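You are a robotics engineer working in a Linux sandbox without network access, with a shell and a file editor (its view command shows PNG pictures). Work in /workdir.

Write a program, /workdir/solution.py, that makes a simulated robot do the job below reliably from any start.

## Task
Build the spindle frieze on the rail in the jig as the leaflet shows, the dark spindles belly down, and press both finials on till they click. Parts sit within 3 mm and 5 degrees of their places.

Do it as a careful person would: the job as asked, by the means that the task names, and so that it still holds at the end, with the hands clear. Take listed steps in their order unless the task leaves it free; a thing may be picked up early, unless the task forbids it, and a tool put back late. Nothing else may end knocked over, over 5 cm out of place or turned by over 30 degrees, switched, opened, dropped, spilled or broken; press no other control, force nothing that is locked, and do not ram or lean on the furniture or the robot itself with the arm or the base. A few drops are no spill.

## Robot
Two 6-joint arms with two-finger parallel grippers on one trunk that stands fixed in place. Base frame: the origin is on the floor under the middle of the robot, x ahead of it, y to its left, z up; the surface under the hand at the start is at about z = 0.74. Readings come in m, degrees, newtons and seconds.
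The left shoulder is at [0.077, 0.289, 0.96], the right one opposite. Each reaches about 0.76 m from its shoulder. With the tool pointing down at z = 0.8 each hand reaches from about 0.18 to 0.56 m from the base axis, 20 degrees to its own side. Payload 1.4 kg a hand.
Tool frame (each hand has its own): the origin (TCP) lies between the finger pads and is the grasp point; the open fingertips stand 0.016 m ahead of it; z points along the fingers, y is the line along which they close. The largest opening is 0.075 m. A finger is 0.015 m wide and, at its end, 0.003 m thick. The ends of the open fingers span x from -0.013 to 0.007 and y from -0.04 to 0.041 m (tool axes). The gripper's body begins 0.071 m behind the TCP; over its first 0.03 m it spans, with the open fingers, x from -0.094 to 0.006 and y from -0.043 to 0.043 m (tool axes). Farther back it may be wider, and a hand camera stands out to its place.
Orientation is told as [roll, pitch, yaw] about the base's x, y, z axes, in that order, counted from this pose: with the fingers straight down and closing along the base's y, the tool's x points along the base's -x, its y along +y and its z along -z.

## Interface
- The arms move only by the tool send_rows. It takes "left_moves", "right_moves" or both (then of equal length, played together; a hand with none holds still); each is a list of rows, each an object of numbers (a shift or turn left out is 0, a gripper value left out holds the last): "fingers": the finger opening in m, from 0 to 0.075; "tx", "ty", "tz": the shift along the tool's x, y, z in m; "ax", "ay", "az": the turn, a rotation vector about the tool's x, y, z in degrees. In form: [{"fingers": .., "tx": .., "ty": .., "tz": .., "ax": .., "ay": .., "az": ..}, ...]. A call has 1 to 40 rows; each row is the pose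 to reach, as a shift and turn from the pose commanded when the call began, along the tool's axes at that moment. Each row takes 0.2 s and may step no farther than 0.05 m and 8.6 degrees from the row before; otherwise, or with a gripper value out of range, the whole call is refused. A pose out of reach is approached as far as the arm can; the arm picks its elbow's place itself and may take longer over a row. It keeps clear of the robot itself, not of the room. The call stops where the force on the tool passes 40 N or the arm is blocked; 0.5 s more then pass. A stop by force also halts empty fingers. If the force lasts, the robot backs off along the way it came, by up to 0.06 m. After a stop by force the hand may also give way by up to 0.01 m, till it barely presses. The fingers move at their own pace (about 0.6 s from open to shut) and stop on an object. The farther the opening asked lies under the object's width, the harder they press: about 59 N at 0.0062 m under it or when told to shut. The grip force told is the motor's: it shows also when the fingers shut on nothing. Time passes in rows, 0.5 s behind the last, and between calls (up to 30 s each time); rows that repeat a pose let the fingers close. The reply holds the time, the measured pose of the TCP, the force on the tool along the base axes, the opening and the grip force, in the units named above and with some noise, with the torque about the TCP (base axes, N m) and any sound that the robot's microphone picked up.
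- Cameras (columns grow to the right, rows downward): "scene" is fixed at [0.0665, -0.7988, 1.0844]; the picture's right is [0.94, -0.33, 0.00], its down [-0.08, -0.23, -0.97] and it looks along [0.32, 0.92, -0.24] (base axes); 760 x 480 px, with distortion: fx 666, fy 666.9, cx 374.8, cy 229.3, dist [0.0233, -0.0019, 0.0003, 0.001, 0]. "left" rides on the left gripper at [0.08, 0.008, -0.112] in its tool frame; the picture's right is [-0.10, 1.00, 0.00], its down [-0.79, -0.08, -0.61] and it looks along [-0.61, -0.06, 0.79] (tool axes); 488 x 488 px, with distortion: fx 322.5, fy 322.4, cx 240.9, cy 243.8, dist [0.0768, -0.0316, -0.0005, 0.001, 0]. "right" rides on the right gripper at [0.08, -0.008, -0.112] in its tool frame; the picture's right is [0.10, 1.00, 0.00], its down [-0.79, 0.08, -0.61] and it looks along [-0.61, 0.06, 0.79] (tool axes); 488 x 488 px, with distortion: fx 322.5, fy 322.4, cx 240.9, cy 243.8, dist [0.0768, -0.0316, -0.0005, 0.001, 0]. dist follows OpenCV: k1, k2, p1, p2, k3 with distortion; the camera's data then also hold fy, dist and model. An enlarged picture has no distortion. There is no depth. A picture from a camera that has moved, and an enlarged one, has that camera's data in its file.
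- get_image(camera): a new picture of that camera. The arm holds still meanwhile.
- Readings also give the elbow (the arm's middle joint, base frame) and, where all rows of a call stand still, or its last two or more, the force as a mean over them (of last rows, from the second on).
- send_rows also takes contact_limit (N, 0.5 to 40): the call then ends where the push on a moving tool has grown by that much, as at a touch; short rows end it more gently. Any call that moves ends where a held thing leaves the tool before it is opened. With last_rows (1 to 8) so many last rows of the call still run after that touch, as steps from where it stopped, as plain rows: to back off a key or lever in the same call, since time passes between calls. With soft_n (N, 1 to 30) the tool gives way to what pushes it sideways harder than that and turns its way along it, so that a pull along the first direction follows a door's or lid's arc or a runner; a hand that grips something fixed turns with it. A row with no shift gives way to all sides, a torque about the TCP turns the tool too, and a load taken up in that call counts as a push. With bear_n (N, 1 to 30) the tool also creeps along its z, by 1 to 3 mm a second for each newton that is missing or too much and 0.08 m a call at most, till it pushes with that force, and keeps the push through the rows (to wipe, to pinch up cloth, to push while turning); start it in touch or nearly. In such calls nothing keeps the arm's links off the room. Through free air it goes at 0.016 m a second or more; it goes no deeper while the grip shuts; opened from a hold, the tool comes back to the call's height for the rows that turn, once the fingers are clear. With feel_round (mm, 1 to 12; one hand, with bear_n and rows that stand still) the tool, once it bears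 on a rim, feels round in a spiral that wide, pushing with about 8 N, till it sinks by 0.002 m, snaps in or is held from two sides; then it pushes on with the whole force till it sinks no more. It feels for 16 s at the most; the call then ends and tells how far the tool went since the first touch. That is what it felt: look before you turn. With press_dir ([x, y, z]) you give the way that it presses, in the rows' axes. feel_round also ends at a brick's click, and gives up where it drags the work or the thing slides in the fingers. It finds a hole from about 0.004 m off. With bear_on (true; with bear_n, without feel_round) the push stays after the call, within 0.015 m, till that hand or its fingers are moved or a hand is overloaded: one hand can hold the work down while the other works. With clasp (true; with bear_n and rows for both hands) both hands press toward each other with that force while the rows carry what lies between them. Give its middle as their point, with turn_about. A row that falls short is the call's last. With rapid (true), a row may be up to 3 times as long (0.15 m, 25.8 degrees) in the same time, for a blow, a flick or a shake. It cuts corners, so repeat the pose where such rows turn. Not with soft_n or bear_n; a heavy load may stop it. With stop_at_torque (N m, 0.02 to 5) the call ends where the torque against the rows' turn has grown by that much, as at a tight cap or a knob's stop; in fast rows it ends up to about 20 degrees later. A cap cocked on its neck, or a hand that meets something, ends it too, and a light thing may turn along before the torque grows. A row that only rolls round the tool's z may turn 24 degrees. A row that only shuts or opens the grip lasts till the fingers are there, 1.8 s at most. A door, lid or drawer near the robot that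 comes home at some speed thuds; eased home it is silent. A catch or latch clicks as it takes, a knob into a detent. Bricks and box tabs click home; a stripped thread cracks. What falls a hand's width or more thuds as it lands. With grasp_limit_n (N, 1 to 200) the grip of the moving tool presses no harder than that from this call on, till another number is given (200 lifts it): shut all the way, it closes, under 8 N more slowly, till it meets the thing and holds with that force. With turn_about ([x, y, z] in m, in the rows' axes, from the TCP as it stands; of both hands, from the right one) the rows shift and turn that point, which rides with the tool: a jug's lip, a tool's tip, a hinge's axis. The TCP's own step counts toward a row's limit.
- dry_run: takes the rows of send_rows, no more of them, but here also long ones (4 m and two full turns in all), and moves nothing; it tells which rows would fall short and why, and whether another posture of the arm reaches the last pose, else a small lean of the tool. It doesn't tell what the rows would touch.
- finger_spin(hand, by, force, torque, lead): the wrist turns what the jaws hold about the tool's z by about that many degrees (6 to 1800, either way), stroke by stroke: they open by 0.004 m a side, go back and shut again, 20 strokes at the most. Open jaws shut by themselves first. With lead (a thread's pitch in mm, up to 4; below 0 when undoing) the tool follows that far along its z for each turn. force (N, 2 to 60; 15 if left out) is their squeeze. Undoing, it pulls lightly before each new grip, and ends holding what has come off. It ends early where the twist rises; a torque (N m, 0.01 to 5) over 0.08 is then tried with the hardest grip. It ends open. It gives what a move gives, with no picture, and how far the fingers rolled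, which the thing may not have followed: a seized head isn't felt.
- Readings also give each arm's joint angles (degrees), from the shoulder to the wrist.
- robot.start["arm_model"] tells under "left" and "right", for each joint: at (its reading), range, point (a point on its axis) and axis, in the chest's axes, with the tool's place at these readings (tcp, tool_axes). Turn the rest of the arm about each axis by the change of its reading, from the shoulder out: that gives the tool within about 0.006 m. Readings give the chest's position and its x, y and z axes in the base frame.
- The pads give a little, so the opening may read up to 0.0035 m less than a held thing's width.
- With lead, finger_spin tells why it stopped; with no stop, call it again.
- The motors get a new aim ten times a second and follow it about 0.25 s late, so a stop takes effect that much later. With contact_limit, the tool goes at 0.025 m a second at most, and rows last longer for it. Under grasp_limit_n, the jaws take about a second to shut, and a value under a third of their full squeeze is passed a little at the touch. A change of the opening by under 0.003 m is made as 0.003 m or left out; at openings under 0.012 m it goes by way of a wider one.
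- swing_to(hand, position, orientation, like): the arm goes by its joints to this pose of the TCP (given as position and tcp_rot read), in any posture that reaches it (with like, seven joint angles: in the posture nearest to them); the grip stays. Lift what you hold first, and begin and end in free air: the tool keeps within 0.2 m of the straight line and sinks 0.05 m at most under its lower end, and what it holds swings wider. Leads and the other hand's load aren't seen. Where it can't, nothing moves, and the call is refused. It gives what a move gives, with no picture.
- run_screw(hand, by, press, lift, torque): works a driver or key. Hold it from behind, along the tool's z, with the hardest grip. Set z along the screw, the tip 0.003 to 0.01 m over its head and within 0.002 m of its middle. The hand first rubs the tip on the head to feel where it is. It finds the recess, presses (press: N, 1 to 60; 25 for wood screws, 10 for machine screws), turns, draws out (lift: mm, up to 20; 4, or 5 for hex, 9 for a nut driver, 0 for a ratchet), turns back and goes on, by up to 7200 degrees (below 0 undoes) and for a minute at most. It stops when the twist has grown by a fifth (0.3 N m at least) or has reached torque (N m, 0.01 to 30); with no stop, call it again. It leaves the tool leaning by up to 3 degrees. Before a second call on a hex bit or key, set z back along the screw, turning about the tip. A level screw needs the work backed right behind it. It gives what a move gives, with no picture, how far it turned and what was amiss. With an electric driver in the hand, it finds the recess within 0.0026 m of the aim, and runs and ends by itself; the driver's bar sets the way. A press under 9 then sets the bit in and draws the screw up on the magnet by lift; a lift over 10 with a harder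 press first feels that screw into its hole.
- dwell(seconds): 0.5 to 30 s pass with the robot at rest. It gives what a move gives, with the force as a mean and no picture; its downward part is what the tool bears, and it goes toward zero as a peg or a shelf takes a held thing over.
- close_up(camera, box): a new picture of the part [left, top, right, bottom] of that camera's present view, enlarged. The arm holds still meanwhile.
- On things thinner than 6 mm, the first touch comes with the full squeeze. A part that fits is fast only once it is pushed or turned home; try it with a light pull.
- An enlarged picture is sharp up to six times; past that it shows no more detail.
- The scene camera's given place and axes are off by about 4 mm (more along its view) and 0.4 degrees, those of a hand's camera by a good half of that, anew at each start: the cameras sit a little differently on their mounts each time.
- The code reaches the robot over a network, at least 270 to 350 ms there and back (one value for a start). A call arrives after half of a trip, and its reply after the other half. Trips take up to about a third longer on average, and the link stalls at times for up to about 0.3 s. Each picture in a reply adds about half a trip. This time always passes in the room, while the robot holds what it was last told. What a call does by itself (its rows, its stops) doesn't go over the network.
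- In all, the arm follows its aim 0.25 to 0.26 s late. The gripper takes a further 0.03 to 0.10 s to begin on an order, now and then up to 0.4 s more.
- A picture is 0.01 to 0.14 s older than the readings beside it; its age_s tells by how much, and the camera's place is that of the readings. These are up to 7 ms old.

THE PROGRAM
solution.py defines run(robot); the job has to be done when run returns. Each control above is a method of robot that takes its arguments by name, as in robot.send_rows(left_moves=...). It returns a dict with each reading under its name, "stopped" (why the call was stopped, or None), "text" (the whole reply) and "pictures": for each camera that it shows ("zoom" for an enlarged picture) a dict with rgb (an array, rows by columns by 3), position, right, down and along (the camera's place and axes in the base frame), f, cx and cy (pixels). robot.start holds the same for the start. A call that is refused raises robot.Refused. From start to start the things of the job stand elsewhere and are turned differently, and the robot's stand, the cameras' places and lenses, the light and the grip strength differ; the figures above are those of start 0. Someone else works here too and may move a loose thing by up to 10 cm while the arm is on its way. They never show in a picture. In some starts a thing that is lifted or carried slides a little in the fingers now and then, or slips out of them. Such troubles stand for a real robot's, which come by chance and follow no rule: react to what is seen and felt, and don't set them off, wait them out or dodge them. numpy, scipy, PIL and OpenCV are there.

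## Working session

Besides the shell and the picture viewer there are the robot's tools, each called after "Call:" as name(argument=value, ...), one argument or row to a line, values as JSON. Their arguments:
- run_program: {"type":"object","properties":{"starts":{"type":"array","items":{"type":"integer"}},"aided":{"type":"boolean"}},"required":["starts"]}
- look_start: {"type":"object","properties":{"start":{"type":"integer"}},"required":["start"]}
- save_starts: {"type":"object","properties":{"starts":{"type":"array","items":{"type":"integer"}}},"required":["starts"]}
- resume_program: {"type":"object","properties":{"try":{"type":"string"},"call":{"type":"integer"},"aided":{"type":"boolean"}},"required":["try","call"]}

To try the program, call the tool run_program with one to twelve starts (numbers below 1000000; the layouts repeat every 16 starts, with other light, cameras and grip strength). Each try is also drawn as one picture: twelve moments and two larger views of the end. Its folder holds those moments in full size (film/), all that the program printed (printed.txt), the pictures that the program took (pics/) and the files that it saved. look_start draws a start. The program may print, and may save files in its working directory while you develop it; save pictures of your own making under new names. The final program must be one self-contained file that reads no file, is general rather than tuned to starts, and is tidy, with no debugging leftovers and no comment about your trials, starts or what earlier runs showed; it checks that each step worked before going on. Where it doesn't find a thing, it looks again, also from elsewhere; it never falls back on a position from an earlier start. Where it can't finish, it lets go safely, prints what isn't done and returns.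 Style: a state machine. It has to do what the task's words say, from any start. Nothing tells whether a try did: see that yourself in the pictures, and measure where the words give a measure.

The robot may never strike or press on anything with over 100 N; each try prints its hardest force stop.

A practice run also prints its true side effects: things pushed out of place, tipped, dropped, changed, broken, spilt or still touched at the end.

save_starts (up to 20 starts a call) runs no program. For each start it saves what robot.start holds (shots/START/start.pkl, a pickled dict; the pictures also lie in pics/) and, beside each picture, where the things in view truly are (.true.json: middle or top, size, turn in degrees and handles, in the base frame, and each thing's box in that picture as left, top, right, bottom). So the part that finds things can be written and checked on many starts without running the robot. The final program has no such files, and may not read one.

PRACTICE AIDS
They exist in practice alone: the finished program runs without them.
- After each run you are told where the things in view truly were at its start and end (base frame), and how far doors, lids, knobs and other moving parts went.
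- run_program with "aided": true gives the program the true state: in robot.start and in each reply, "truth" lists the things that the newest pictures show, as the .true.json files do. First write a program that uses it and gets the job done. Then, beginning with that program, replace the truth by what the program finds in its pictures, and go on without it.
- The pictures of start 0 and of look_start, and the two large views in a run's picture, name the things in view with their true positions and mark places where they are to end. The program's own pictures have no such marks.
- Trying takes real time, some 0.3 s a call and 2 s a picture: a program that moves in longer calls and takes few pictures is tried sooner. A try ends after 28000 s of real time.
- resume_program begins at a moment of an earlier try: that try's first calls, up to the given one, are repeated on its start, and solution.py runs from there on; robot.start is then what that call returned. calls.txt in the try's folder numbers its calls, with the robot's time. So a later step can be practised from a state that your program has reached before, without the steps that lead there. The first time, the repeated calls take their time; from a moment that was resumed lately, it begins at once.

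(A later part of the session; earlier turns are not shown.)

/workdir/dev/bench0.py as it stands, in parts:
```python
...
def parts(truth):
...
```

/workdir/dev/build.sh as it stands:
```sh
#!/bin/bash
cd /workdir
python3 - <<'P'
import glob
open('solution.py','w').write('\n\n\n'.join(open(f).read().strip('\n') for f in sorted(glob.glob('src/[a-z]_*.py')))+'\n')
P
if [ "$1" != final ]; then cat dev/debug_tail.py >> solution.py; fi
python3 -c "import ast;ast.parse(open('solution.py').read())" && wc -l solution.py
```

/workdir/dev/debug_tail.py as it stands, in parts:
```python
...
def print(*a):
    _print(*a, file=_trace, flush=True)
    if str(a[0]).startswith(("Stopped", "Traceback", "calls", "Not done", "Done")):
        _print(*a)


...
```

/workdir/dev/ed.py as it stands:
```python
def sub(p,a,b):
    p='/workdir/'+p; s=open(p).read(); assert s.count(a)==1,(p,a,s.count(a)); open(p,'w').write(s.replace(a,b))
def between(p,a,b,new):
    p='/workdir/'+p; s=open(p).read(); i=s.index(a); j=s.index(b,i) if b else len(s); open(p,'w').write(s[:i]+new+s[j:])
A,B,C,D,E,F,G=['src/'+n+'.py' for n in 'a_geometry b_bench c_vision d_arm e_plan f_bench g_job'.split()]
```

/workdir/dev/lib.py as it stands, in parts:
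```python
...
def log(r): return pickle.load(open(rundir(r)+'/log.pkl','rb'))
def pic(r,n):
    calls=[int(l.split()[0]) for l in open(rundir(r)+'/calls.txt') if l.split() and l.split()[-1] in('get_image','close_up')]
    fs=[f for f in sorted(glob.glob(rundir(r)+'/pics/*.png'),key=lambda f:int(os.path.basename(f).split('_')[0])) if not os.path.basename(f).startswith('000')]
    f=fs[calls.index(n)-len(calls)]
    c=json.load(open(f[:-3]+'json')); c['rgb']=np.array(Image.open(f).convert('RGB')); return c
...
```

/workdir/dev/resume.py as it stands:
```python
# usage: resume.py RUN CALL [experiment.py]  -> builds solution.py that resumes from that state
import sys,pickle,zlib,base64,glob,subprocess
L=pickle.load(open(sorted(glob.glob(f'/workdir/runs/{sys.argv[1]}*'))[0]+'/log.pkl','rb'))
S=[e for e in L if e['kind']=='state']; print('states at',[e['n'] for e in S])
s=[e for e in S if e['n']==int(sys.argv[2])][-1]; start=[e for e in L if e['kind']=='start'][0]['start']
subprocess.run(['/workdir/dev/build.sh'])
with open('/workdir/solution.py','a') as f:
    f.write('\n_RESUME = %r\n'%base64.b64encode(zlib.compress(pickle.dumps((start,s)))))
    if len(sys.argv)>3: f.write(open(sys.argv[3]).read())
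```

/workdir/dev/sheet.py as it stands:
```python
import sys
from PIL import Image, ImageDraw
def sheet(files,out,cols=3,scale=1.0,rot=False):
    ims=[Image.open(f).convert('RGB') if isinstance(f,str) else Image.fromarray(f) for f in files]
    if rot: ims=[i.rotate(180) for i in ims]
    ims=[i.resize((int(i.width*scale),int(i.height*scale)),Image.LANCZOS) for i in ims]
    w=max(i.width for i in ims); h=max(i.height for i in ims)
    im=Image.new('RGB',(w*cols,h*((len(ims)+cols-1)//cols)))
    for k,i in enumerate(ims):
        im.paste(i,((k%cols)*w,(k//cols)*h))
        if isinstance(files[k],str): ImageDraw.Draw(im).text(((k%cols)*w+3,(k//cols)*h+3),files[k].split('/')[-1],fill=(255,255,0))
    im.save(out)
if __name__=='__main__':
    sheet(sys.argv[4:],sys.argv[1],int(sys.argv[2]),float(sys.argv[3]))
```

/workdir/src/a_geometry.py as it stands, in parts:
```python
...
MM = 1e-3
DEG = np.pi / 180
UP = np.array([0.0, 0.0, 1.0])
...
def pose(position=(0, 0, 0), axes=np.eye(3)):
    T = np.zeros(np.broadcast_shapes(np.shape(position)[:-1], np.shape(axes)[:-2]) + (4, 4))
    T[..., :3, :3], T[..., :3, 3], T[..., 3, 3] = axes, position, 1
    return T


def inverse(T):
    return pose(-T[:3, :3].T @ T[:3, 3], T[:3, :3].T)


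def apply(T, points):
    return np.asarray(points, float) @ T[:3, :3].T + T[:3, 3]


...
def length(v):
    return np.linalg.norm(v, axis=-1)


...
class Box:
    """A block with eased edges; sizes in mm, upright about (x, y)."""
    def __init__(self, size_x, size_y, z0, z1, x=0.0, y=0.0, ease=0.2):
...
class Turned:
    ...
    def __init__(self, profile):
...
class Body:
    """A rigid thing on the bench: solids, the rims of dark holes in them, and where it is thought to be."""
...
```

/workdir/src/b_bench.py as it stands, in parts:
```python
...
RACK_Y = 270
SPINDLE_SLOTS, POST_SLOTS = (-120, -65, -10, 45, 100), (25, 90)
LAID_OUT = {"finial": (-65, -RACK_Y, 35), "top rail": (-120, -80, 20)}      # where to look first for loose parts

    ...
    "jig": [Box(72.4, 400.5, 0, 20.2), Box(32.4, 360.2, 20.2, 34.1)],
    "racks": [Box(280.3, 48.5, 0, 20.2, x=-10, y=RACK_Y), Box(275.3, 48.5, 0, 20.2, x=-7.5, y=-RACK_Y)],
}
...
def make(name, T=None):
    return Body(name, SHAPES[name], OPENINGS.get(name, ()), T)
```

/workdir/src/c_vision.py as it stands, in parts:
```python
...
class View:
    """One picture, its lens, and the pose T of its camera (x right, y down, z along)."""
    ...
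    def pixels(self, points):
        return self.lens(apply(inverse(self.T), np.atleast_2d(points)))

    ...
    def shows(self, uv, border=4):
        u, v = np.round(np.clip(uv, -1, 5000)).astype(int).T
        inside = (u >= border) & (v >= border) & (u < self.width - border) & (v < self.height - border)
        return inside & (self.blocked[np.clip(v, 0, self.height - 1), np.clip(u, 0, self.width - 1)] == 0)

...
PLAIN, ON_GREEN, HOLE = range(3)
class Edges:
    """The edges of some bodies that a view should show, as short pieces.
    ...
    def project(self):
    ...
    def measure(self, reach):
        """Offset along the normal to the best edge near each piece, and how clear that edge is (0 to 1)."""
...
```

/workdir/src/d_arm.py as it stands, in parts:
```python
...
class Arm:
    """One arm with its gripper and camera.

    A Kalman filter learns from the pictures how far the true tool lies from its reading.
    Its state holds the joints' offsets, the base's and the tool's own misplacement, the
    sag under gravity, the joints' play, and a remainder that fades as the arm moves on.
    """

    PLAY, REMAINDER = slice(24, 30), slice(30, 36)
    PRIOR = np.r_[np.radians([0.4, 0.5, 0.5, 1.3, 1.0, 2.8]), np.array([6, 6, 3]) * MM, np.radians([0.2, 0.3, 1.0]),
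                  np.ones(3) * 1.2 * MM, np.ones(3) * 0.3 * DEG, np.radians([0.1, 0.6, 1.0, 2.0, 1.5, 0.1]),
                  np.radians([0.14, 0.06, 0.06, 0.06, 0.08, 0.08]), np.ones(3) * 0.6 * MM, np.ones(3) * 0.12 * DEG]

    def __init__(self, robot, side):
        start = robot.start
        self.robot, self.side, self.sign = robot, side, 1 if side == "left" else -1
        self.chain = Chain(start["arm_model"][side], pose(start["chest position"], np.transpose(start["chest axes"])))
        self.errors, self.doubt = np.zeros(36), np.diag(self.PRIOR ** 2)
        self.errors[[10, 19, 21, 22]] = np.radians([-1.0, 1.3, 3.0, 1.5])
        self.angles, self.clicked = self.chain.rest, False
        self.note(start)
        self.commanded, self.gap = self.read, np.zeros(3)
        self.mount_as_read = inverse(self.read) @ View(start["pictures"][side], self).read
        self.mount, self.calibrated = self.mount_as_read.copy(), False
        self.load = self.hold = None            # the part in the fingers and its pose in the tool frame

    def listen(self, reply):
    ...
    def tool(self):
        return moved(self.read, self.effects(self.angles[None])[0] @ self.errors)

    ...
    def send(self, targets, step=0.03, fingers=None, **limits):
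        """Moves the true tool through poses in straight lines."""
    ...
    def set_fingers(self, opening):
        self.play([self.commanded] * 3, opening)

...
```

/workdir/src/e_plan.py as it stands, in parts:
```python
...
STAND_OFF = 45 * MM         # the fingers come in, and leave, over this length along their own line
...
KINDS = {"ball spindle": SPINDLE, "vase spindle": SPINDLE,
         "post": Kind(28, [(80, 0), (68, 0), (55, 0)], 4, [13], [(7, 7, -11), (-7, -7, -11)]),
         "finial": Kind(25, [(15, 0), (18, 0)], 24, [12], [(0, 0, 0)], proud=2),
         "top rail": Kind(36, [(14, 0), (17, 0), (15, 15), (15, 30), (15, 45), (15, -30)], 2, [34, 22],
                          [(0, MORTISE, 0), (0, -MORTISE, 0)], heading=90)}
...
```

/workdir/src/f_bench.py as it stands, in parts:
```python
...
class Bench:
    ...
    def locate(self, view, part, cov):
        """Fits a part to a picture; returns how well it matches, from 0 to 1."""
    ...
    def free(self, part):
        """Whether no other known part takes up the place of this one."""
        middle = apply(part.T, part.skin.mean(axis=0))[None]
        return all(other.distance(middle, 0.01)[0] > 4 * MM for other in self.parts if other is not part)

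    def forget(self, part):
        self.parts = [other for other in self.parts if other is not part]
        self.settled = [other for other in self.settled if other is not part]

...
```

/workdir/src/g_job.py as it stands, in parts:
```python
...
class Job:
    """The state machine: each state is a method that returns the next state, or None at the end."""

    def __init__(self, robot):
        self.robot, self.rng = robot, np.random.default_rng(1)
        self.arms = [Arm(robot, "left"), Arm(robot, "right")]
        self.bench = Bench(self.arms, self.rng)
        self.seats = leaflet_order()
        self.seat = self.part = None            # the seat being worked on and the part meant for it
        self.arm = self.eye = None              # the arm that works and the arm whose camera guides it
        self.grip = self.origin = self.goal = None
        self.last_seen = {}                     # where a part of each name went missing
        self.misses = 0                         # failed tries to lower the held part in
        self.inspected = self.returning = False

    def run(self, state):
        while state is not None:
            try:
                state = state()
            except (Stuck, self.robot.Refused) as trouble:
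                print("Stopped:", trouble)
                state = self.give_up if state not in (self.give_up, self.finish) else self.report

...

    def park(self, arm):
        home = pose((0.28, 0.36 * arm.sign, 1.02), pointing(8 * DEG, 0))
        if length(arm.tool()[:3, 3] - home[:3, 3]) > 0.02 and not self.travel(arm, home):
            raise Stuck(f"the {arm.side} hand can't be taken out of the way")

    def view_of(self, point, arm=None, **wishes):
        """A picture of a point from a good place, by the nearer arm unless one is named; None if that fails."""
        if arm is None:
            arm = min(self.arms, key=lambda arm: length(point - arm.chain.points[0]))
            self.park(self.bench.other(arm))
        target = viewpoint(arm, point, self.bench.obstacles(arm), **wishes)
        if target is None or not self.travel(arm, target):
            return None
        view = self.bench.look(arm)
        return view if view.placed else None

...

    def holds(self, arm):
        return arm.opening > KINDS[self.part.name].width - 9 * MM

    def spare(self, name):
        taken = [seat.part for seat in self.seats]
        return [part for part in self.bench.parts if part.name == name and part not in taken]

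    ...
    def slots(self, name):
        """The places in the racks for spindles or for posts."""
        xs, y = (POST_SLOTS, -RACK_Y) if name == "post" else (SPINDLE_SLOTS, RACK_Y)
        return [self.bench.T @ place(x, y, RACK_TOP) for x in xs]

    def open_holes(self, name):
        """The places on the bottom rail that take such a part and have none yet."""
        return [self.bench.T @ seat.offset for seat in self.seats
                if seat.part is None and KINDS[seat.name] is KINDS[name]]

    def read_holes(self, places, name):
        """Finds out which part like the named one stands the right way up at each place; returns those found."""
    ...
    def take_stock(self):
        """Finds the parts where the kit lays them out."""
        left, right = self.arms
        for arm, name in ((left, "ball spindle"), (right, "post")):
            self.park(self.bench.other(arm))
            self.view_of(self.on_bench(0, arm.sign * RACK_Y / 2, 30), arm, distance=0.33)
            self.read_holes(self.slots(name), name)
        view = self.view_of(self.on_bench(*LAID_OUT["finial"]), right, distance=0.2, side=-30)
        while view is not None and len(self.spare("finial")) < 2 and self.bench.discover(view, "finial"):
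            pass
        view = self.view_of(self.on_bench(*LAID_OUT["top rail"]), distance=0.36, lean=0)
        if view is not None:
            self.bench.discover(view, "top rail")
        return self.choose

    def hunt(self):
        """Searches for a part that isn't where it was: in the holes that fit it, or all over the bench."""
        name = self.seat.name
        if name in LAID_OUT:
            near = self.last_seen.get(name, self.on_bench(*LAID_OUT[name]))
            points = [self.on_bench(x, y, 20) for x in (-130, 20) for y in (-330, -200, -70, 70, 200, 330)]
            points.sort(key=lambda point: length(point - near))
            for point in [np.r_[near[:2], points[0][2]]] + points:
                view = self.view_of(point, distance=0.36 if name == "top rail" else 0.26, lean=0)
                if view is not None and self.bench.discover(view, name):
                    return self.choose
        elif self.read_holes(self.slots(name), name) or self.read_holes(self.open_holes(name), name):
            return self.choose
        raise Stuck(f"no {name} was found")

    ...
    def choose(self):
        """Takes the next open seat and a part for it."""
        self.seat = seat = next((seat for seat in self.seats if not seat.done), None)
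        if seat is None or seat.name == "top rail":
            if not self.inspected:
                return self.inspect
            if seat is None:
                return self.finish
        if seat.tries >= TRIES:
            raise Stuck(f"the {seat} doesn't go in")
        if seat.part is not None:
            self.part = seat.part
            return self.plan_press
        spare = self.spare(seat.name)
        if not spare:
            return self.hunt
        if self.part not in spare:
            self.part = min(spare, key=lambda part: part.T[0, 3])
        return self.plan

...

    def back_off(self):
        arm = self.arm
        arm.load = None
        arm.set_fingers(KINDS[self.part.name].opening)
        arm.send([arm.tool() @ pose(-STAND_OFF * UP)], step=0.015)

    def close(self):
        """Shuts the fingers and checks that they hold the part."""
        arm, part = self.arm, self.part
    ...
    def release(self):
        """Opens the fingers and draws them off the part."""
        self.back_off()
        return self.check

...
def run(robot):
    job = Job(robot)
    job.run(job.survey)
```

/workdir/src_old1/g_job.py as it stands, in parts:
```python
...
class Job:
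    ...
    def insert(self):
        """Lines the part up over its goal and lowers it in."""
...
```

View /workdir/pics/a.png

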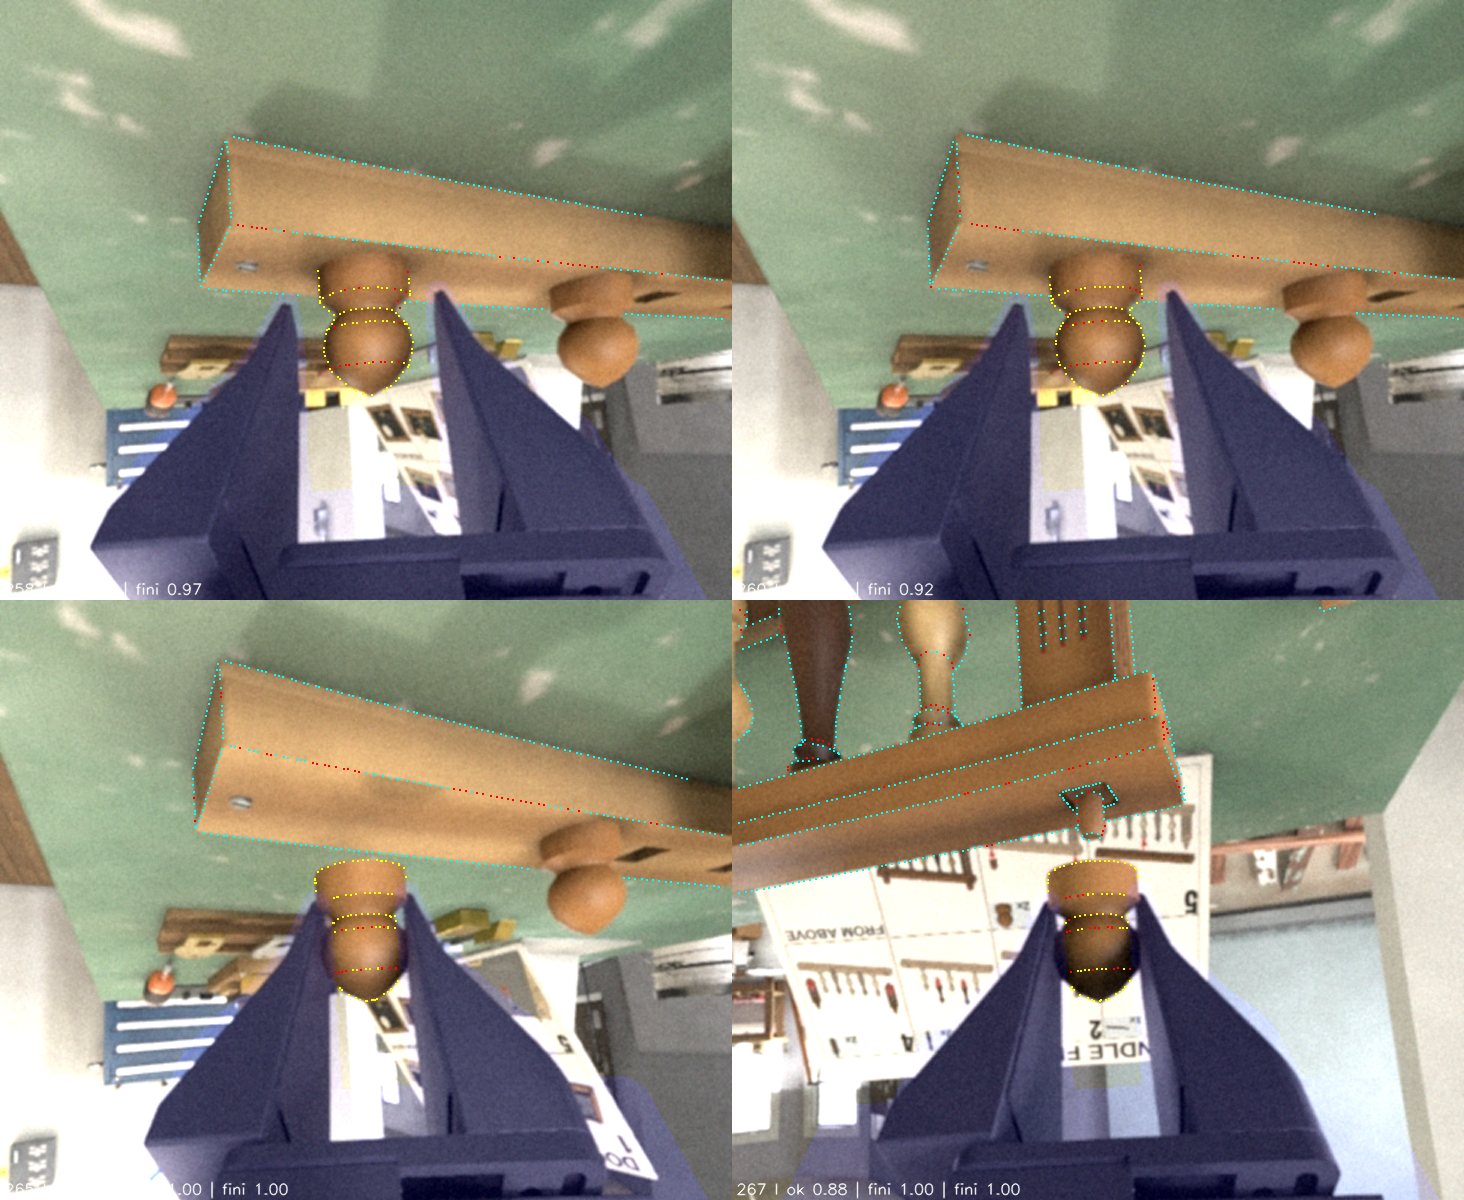

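```bash
cd /workdir && cat > dev/t43.py <<'E'
from lib import *
# support of the right rack's near end for several lengths, in overview pictures whose camera is fixed by much else
for r in sorted(glob.glob('/workdir/runs/017*')):
    name=os.path.basename(r); L=log(name); out=[]
    for e in L:
        if e['kind']=='camera' and e['placed'] and e['n']<45 and e['side']=='right':
            v=View(pic(name,e['n']),None); v.T=e['T']; v.blocked=np.unpackbits(e['blocked'])[:488*488].reshape(488,488)
            res=[]
            xs=np.arange(-156,-139,1.)
            for x0 in xs:
                rack=Body('racks',[Box(130.15-x0,48.5,0,20.2,x=(130.15+x0)/2,y=-RACK_Y)],T=e['bench'])
                try: E=Edges(v,[make('table',e['bench']),rack],[rack],spacing=2); E.project()
                except Exception: res.append(0); continue
                loc=apply(inverse(e['bench']),E.points); m=loc[:,0]<(x0+.5)*MM
                off,cl=E.measure(1.0); res.append(np.sum((cl*np.exp(-off**2/.5))[m&(E.kind==ON_GREEN)]))
            if max(res)>8: out.append((e['n'],float(xs[np.argmax(res)]),round(max(res))))
    print(name,out)
E
python3 dev/t43.py
```

```text
017_start60 []Traceback (most recent call last):
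  File "/workdir/dev/t43.py", line 15, in <module>
    off,cl=E.measure(1.0); res.append(np.sum((cl*np.exp(-off**2/.5))[m&(E.kind==ON_GREEN)]))
           ~~~~~~~~~^^^^^
  File "/workdir/src/c_vision.py", line 140, in measure
    colour = self.view.sample(self.view.smooth, uv).mean(axis=2)
             ~~~~~~~~~~~~~~~~^^^^^^^^^^^^^^^^^^^^^^
  File "/workdir/src/c_vision.py", line 48, in sample
    values = cv2.remap(image, flat, None, cv2.INTER_LINEAR, borderMode=cv2.BORDER_REPLICATE)
cv2.error: OpenCV(4.12.0) /io/opencv/modules/imgproc/src/imgwarp.cpp:1703: error: (-215:Assertion failed) !_map1.empty() in function 'remap'
```

```bash
cd /workdir && sed -i "s/                loc=apply/                if len(E)==0: res.append(0); continue\n                loc=apply/" dev/t43.py && python3 dev/t43.py; python3 - <<'E'
import sys; sys.path.insert(0,'/workdir/dev')
from lib import *
for r in ('017_start60','017_start63','017_start65'):
    L=log(r); print(r,[(e['n'],e['side'][0]) for e in L if e['kind']=='camera' and e['n']<45])
E
```

```text
017_start60 []
017_start61 []
017_start62 []
017_start63 []
017_start64 []
017_start65 []
017_start66 []
017_start67 []
017_start68 []
017_start69 []
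017_start70 []
017_start71 []
017_start60 [(3, 'l'), (3, 'l'), (5, 'l'), (7, 'l'), (10, 'r'), (12, 'r'), (14, 'r'), (17, 'l'), (19, 'l'), (21, 'l'), (24, 'l'), (26, 'l'), (28, 'l'), (30, 'l'), (32, 'l'), (34, 'l'), (36, 'l'), (39, 'l'), (41, 'l'), (43, 'l')]
017_start63 [(3, 'l'), (3, 'l'), (5, 'l'), (7, 'l'), (9, 'l'), (12, 'r'), (14, 'r'), (16, 'r'), (18, 'r'), (21, 'l'), (23, 'l'), (25, 'l'), (28, 'l'), (30, 'l'), (32, 'l'), (34, 'l'), (36, 'l'), (38, 'l'), (40, 'l'), (43, 'l')]
017_start65 [(3, 'l'), (3, 'l'), (5, 'l'), (7, 'l'), (9, 'l'), (12, 'r'), (14, 'r'), (16, 'r'), (18, 'r'), (21, 'l'), (23, 'l'), (25, 'l'), (28, 'l'), (30, 'l'), (32, 'l'), (34, 'l'), (36, 'l'), (38, 'l'), (41, 'l'), (43, 'l')]
```

```bash
cd /workdir && python3 dev/lib.py 017_start63 12 14 16 18
```

```text
(no output)
```

View /workdir/pics/a.png

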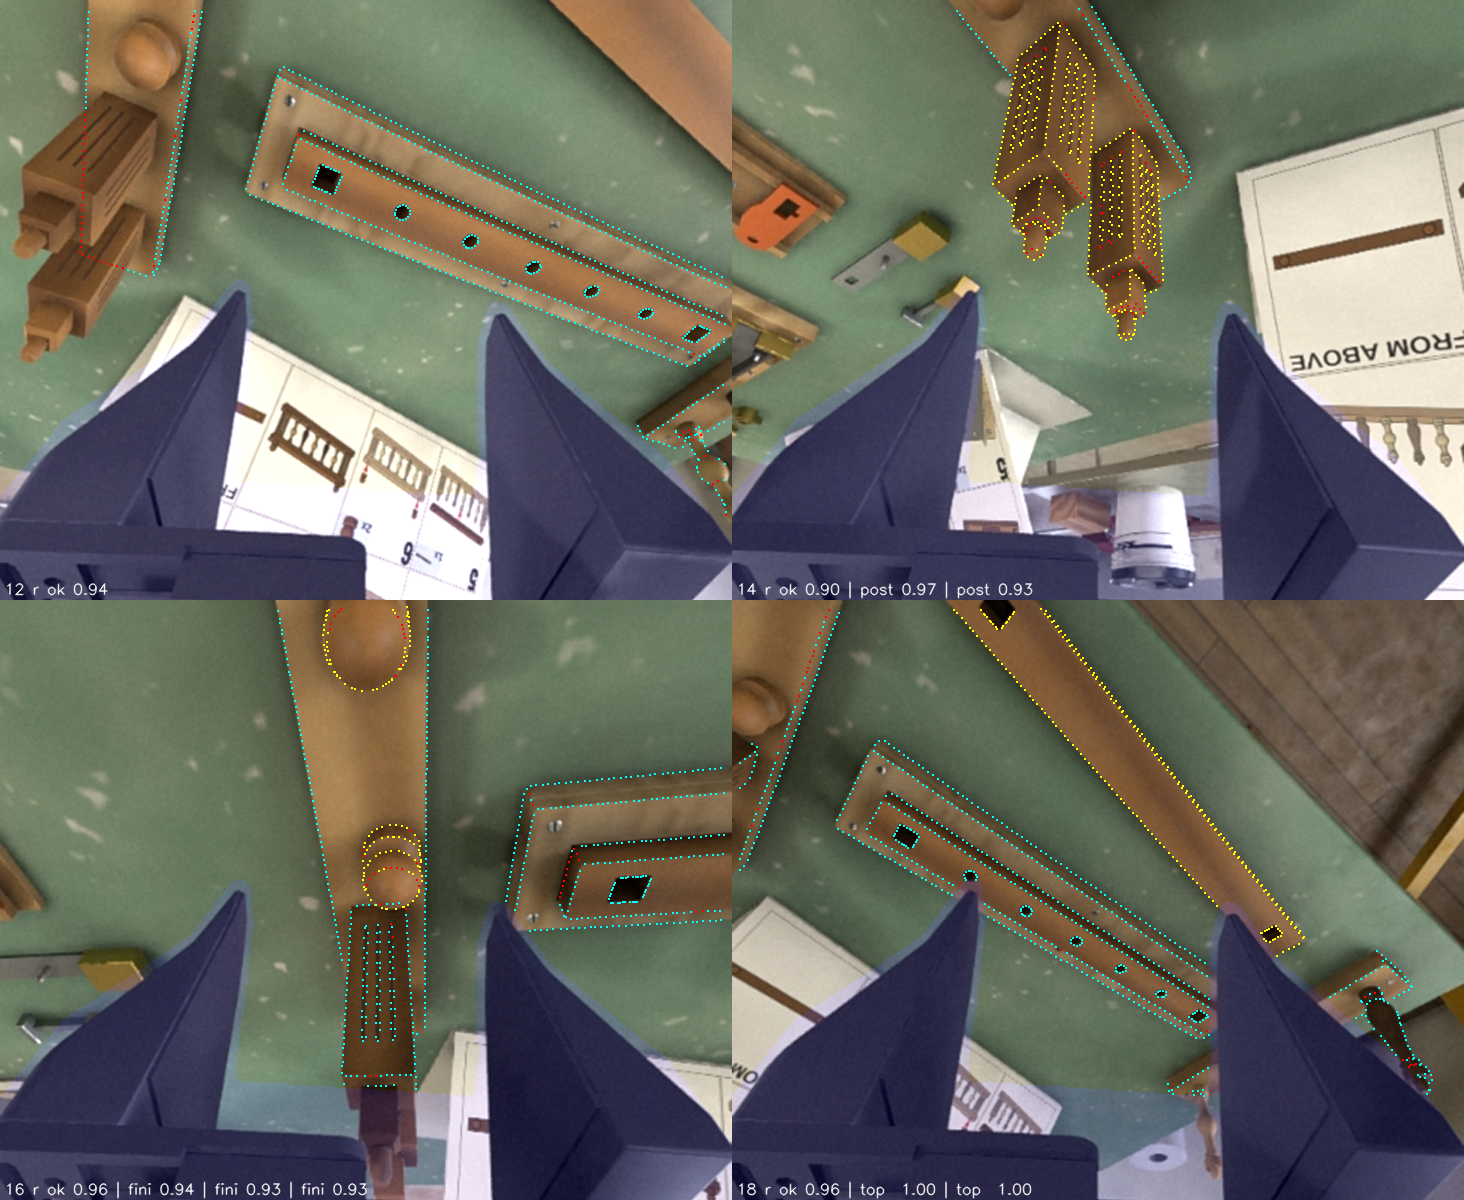

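```bash
cd /workdir/dev && cat > e2.py <<'E'
from ed import *
sub(B,'''[Box(280.3, 48.5, 0, 20.2, x=-10, y=RACK_Y), Box(275.3, 48.5, 0, 20.2, x=-7.5, y=-RACK_Y)]''','''[Box(280.3, 48.5, 0, 20.2, x=-10, y=y) for y in (RACK_Y, -RACK_Y)]''')
sub(B,'"finial": (-65, -RACK_Y, 35)','"finial": (-85, -RACK_Y, 35)')
sub(G,'right, distance=0.2, side=-30)','right, distance=0.22, side=-30)')
E
python3 e2.py; cd ..; dev/build.sh; for r in 017_start64 017_start66 017_start68; do grep -A12 TAKE_STOCK runs/$r/trace.txt | cut -c1-120 | grep -v "^[A-Z]" | head -5; done; grep -c HUNT runs/01[367]*/trace.txt | grep -v :0
```

```text
1757 solution.py
    fit 16 r finial [0.93, 0.93, 0.93] moved  err [-0.5 -0.4  0. ]
    fit 16 r finial [0.88, 0.92, 0.97] moved  err [-0.5 -0.3  0. ]
    fit 18 r top rail [0.94, 0.95] moved [288.3  27.2 740.    0.1  -0.    5.5] err [-0.   0.4 -0. ]
    fit 21 l ball spindle [0.98] moved [-0.   0.   0.1 -0.  -0.1 -0. ] err [-0.1  0.1  0.1]
    fit 23 l ball spindle [0.97] moved [-0.   0.1 -0.   0.   0.1 -0. ] err [ 0.  0. -0.]
    fit 14 r finial [0.88, 0.88, 0.88] moved  err [ 0.4 -0.5  0.1]
    fit 14 r finial [0.79, 0.9, 0.91] moved  err [ 0.4 -0.5  0. ]
    fit 16 r top rail [1.0, 1.0] moved [394.5 -20.2 740.   -0.   -0.  -10.1] err [-0.3  0.2 -0. ]
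    fit 19 l ball spindle [0.97] moved [-0.   0.   0.1 -0.  -0.1  0. ] err [-0.1  0.   0.1]
    fit 21 l ball spindle [0.97] moved [ 0.1 -0.  -0.1 -0.   0.   0. ] err [ 0.1 -0.  -0.1]
    fit 16 r finial [0.92, 0.92, 0.92] moved  err [ 0.1 -0.4 -0.1]
    fit 16 r finial [0.84, 0.84, 0.84] moved  err [ 0.1  0.4 -0. ]
    fit 18 r top rail [0.2, 0.2] moved [0. 0. 0. 0. 0. 0.] err [-380.1   66.8 -740. ]
    fit 21 l ball spindle [0.91] moved [0.  0.1 0.  0.  0.  0. ] err [0. 0. 0.]
    fit 23 l ball spindle [0.88] moved [-0.   0.2 -0.1  0.2  0.2  0. ] err [ 0.2  0.  -0.1]
runs/013_start20/trace.txt:1
runs/013_start24/trace.txt:1
runs/013_start27/trace.txt:1
runs/013_start31/trace.txt:1
runs/013_start38/trace.txt:1
runs/016_start50/trace.txt:2
runs/016_start53/trace.txt:1
runs/016_start57/trace.txt:1
runs/016_start59/trace.txt:1
runs/017_start64/trace.txt:1
runs/017_start66/trace.txt:1
runs/017_start68/trace.txt:1
```

```bash
cd /workdir/dev && cat > e3.py <<'E'
from ed import *
between(F,'''        part = make(name)
        options =''','    def find_frame','''        best, found = 0.78, None
        for part in (make(name, T) for T in guesses):
            if view.shows(view.pixels(part.T[:3, 3]))[0] and self.free(part):
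                score = self.locate(view, part, cov)
                if score > best and self.free(part):
                    best, found = score, part
        if found is not None:
            self.parts.append(found)
        return found

''')
E
python3 e3.py; cd ..; cat > dev/x10.py <<'E'

def _experiment(job):
    # lose track of a vase in the rack and of the spindle that was put in last; no click is ever heard
    Arm.listen = lambda self, reply: reply
    job.bench.forget(job.spare("vase spindle")[0])
    seat = [s for s in job.seats if s.done][-1]
    job.bench.forget(seat.part)
    seat.part, seat.done = None, False
    job.part = None
    job.run(job.choose)
E
python3 dev/resume.py 017_start65 0 2>&1 | head -1
```

```text
states at [18, 41, 63, 81, 103, 123, 150, 176, 181, 220, 240, 258, 281, 294, 299]
```

```bash
cd /workdir; python3 dev/resume.py 017_start65 103 dev/x10.py
```

```text
1760 solution.py
states at [18, 41, 63, 81, 103, 123, 150, 176, 181, 220, 240, 258, 281, 294, 299]
```

Call:
resume_program(
  try="017_start65",
  call=103,
  aided=true,
)

```text
start 65: the program ran to its end; ended at 408 s after 139 calls; force stops 0; side effects: none; picture: runs/018_start65/film.png
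truly, at the start (base frame, m): top rail middle [0.357, -0.05, 0.751], turned 89.0 degrees; ball spindle middle [0.395, 0.265, 0.81], turned -90.0 degrees; vase spindle middle [0.34, 0.265, 0.81], turned -90.0 degrees; ball spindle middle [0.45, 0.265, 0.81], turned -90.0 degrees; vase spindle middle [0.505, 0.265, 0.81], turned -90.0 degrees; ball spindle middle [0.56, 0.265, 0.81], turned -90.0 degrees; end post middle [0.485, -0.275, 0.82], turned -90.0 degrees; end post middle [0.55, -0.275, 0.82], turned -90.0 degrees; acorn finial middle [0.347, -0.28, 0.778], turned -102.0 degrees; acorn finial middle [0.414, -0.281, 0.778], turned -87.0 degrees; bottom rail middle [0.46, -0.005, 0.763], turned -90.0 degrees
truly, at the end (base frame, m): top rail middle [0.357, -0.05, 0.751], turned 89.0 degrees; ball spindle middle [0.461, -0.109, 0.824], turned -135.0 degrees; vase spindle middle [0.653, 0.002, 0.751], turned 20.0 degrees; ball spindle middle [0.461, -0.005, 0.824], turned -131.0 degrees; vase spindle middle [0.374, 0.179, 0.751], turned -176.0 degrees; ball spindle middle [0.46, 0.099, 0.824], turned -120.0 degrees; end post middle [0.485, -0.275, 0.82], turned -90.0 degrees; end post middle [0.55, -0.275, 0.82], turned -90.0 degrees; acorn finial middle [0.347, -0.28, 0.778], turned -102.0 degrees; acorn finial middle [0.414, -0.281, 0.778], turned -87.0 degrees; brass lever middle [0.338, -0.515, 0.755], turned -90.0 degrees; steel lever middle [0.395, -0.515, 0.755], turned -90.0 degrees; copper lever middle [0.451, -0.515, 0.755], turned -90.0 degrees; lift crank wheel middle [0.33, 0.71, 1.017], turned to -0.0 degrees (shut 0.0, open 2880.0); dead bolt middle [0.525, -0.494, 0.748], turned -90.0 degrees; latch bolt middle [0.585, -0.5, 0.747], turned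 -90.0 degrees
truly, parts that move: lift crank wheel turns from 0 (shut) to 2880 (open) degrees: -0 at the start, -0 to -0 on the way, -0 at the end
Stopped: the vase spindle can't be put back
Not done: vase spindle at -52 mm along the rail; vase spindle at +52 mm along the rail; post at +156 mm along the rail; post at -156 mm along the rail; top rail at +0 mm along the rail; finial at +156 mm along the rail; finial at -156 mm along the rail
calls 242 real 200 cpu 51
```

```bash
cd /workdir/dev && python3 - <<'E'
from ed import *
sub(G,'elif self.read_holes(self.slots(name), name) or self.read_holes(self.open_holes(name), name):','elif self.read_holes(self.open_holes(name), name) + self.read_holes(self.slots(name), name):')
sub(G,'''            self.part = min(spare, key=lambda part: part.T[0, 3])
''','''            target = (self.bench.T @ seat.offset)[:3, 3]
            self.part = min(spare, key=lambda part: (length(part.T[:3, 3] - target) > 0.02, part.T[0, 3]))
''')
E
cd /workdir; sed -n '/HUNT/,$p' runs/018_start65/trace.txt | cut -c1-140 | head -50;  python3 dev/resume.py 017_start65 103 dev/x10.py
```

```text
HUNT 103 
CHOOSE 115 
APPROACH 115 vase spindle at -52 mm along the rail | left tilt 20 heading -0
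    fit 117 l vase spindle [0.94] moved [ 0.3 -0.  -0.5 -0.1  0.  -0. ] err [ 0.4  0.  -0.5]
    fit 119 l vase spindle [0.97] moved [ 0.5  0.  -0.7  0.   0.3 -0. ] err [ 0.8 -0.  -0.7]
CLOSE 119 
LIFT 120 width 17.5
    fit 122 l vase spindle [0.97, 1.0] moved [-0.3 -0.4 -1.8 -0.6  0.7  0. ] err [ 1.4 -0.5 -1.7]
CARRY 122 
ALIGN 123 
    fit 124 l vase spindle [0.81, 0.8] moved [-0.7  0.9  0.2  0.5  0.4  0. ] err [ 0.3 -0.8 -0.8]
      misfit 7.1 up 10.2 lean 1.1
    fit 126 l vase spindle [0.77, 0.74] moved [-2.1  2.1  0.3  1.1  1.2  0. ] err [ 0.8 -0.7 -0.9]
      misfit 9.6 up 1.2 lean 2.5
    fit 128 l vase spindle [0.6, 0.78] moved [-5.   5.1  0.5  3.   3.   0. ] err [-0.  -0.3 -0.4]
      misfit 10.5 up 1.8 lean 4.6
    fit 130 l vase spindle [0.61, 0.78] moved [-7.8  7.6  0.6  4.9  4.9  0. ] err [ 0.2 -0.7 -0.4]
      misfit 10.9 up 2.0 lean 6.7
    fit 132 l vase spindle [0.53, 0.8] moved [-11.6  11.    1.3   6.8   7.2   0.1] err [-0.6 -0.2  0.3]
      misfit 12.9 up 2.0 lean 9.0
    fit 134 l vase spindle [0.57, 0.85] moved [-10.8  10.1   1.5   5.3   5.9   0.2] err [-0.7  0.3  0.5]
      misfit 13.0 up 2.1 lean 7.4
    fit 136 l vase spindle [0.56, 0.88] moved [-11.1  11.2   1.8   8.2   7.9   0.1] err [-0.7  0.4  0.8]
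      misfit 15.5 up 2.9 lean 11.1
LOWER 137 
    fit 139 l vase spindle [0.53, 0.93] moved [-15.6  17.2   1.7  10.1   9.1   0.2] err [-0.8  0.4  0.5]
      misfit 17.1 up 17.7 lean 11.3
ALIGN 140 
    fit 141 l vase spindle [0.92, 0.97] moved [-7.4  8.5  0.7  5.   4.4  0.2] err [-0.5  0.4  0.3]
      misfit 14.4 up 2.8 lean 7.2
    fit 143 l vase spindle [0.88, 0.92] moved [-8.5 10.1  0.7  5.6  4.7  0.1] err [-0.9  0.9 -0.5]
      misfit 13.6 up 3.0 lean 7.0
    fit 145 l vase spindle [0.81, 0.92] moved [-5.8  4.6  1.   3.   3.6  0.1] err [ 0.4 -1.9  0.3]
      misfit 8.0 up 3.5 lean 4.2
    fit 147 l vase spindle [0.93, 0.97] moved [-3.8  4.2  0.3  2.3  2.1  0. ] err [ 0.  -0.7  0.5]
      misfit 7.8 up 6.6 lean 3.6
    fit 149 l vase spindle [0.99, 0.99] moved [-0.3  0.5  0.   0.3  0.1  0. ] err [-0.6  0.1  0.8]
      misfit 7.7 up 6.9 lean 3.8
    fit 151 l vase spindle [0.98, 0.96] moved [-0.6  0.9 -0.   0.5  0.3  0. ] err [-1.2  0.  -0.1]
      misfit 8.2 up 7.1 lean 4.4
    fit 153 l vase spindle [0.96, 0.96] moved [-0.2  0.3 -0.   0.2  0.1  0. ] err [-1.3  0.1 -0.1]
      misfit 8.4 up 7.1 lean 4.6
LOWER 154 
    fit 156 l vase spindle [0.98, 0.98] moved [-0.7  1.1  0.   0.6  0.3 -0. ] err [-1.7  1.9 -0.6]
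      misfit 7.2 up 22.6 lean 4.6
ALIGN 157 
    fit 158 l vase spindle [0.97, 0.97] moved [-0.2  0.3 -0.1  0.2  0.1  0. ] err [-1.9  2.1 -0.7]
      misfit 7.6 up 7.5 lean 4.8
    fit 160 l vase spindle [0.99, 0.99] moved [ 0.2 -0.2  0.1 -0.1 -0.1  0. ] err [-1.6  2.  -0.9]
      misfit 6.3 up 7.3 lean 4.6
1761 solution.py
states at [18, 41, 63, 81, 103, 123, 150, 176, 181, 220, 240, 258, 281, 294, 299]
```

Call:
resume_program(
  try="017_start65",
  call=103,
  aided=true,
)

```text
start 65: the program ran to its end; ended at 894 s after 370 calls; force stops 0; side effects: none; picture: runs/019_start65/film.png
truly, at the start (base frame, m): top rail middle [0.357, -0.05, 0.751], turned 89.0 degrees; ball spindle middle [0.395, 0.265, 0.81], turned -90.0 degrees; vase spindle middle [0.34, 0.265, 0.81], turned -90.0 degrees; ball spindle middle [0.45, 0.265, 0.81], turned -90.0 degrees; vase spindle middle [0.505, 0.265, 0.81], turned -90.0 degrees; ball spindle middle [0.56, 0.265, 0.81], turned -90.0 degrees; end post middle [0.485, -0.275, 0.82], turned -90.0 degrees; end post middle [0.55, -0.275, 0.82], turned -90.0 degrees; acorn finial middle [0.347, -0.28, 0.778], turned -102.0 degrees; acorn finial middle [0.414, -0.281, 0.778], turned -87.0 degrees; bottom rail middle [0.46, -0.005, 0.763], turned -90.0 degrees
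truly, at the end (base frame, m): top rail middle [0.46, -0.004, 0.885], turned 90.0 degrees; ball spindle middle [0.461, -0.108, 0.824], turned -135.0 degrees; vase spindle middle [0.461, -0.056, 0.824], turned -135.0 degrees; ball spindle middle [0.461, -0.004, 0.824], turned -135.0 degrees; vase spindle middle [0.461, 0.048, 0.824], turned -135.0 degrees; ball spindle middle [0.461, 0.1, 0.824], turned -120.0 degrees; end post middle [0.46, 0.152, 0.834], turned -88.0 degrees; end post middle [0.46, -0.16, 0.834], turned 2.0 degrees; acorn finial middle [0.46, 0.152, 0.915], turned -88.0 degrees; acorn finial middle [0.46, -0.16, 0.915], turned -56.0 degrees; brass lever middle [0.338, -0.515, 0.755], turned -90.0 degrees; steel lever middle [0.395, -0.515, 0.755], turned -90.0 degrees; copper lever middle [0.451, -0.515, 0.755], turned -90.0 degrees; lift crank wheel middle [0.33, 0.71, 1.017], turned to -0.0 degrees (shut 0.0, open 2880.0); dead bolt middle [0.525, -0.494, 0.748], turned -90.0 degrees; latch bolt middle [0.585, -0.5, 0.747], turned -90.0 degrees
truly, parts that move: lift crank wheel turns from 0 (shut) to 2880 (open) degrees: -0 at the start, -0 to -0 on the way, -0 at the end
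Not done: finial at +156 mm along the rail (no click was heard); finial at -156 mm along the rail (no click was heard)
calls 473 real 534 cpu 113
```

```bash
cd /workdir/dev && python3 - <<'E'
from ed import *
sub(G,'''            except (Stuck, self.robot.Refused) as trouble:''','''            except (Stuck, self.robot.Refused, ValueError, cv2.error) as trouble:''')
sub(D,'''        self.errors[[10, 19, 21, 22]] = np.radians([-1.0, 1.3, 3.0, 1.5])
''','''        self.errors[list(self.SAG)] = np.radians(list(self.SAG.values()))
''')
between(D,'    PLAY, REMAINDER =','    def __init__(self, robot, side):','''    PLAY, REMAINDER = slice(24, 30), slice(30, 36)
    PRIOR = np.concatenate([                    # standard deviations
        np.radians([0.4, 0.5, 0.5, 1.3, 1.0, 2.8]),                         # joint offsets
        np.array([6, 6, 3]) * MM, np.radians([0.2, 0.3, 1.0]),              # base
        np.ones(3) * 1.2 * MM, np.ones(3) * 0.3 * DEG,                      # tool
        np.radians([0.1, 0.6, 1.0, 2.0, 1.5, 0.1]),                         # sag
        np.radians([0.14, 0.06, 0.06, 0.06, 0.08, 0.08]),                   # play
        np.ones(3) * 0.6 * MM, np.ones(3) * 0.12 * DEG])                    # remainder
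    SAG = {10: -1.0, 19: 1.3, 21: 3.0, 22: 1.5}         # the errors that the arm's own weight sets off from zero

''')
sub(G,'''        if self.part not in spare:
''','''        if self.part not in spare:              # one that stands in the seat already, else the nearest
''')
sub(G,'''    def holds(self, arm):
''','''    def holds(self, arm):
        """Whether the fingers are still kept apart by the part."""
''')
sub(G,'''    def spare(self, name):
''','''    def spare(self, name):
        """The known parts of this name that are in no seat."""
''')
sub(G,'''    def park(self, arm):
''','''    def park(self, arm):
        """Takes a hand up and to its own side."""
''')
sub(G,'''    def back_off(self):
        arm = self.arm
        arm.load = None
        arm.set_fingers(KINDS[self.part.name].opening)
        arm.send([arm.tool() @ pose(-STAND_OFF * UP)], step=0.015)

''','')
sub(G,'''    def view_of(self, point''','''    def back_off(self):
        """Opens the working hand and draws it back along its fingers."""
        arm = self.arm
        arm.load = None
        arm.set_fingers(KINDS[self.part.name].opening)
        arm.send([arm.tool() @ pose(-STAND_OFF * UP)], step=0.015)

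    def view_of(self, point''')
sub(G,'''        """Opens the fingers and draws them off the part."""
''','''        """Lets go of the part."""
''')
sub(G,'''    """The state machine: each state is a method that returns the next state, or None at the end."""
''','''    """The state machine: each state is a method that returns the next state, or None at the end.

    start       survey > take_stock > choose
    each seat   choose > plan > approach > close > lift > carry > align > lower > release > check > choose
    a finial    choose > plan_press > approach > close > press > release > check > choose
    trouble     take_back > carry;  dropped > missing > hunt > choose;  give_up > finish
    end         choose > inspect > choose > finish > report
    """
''')
E
cd /workdir; dev/build.sh;  awk 'length > 120 {print FILENAME": "FNR": "length}' src/*.py; python3 dev/t41.py | head -4
```

```text
1777 solution.py
CHOOSE 0 
right post
[3.4 inf inf inf]
[15.6  6.3  7.5]
```

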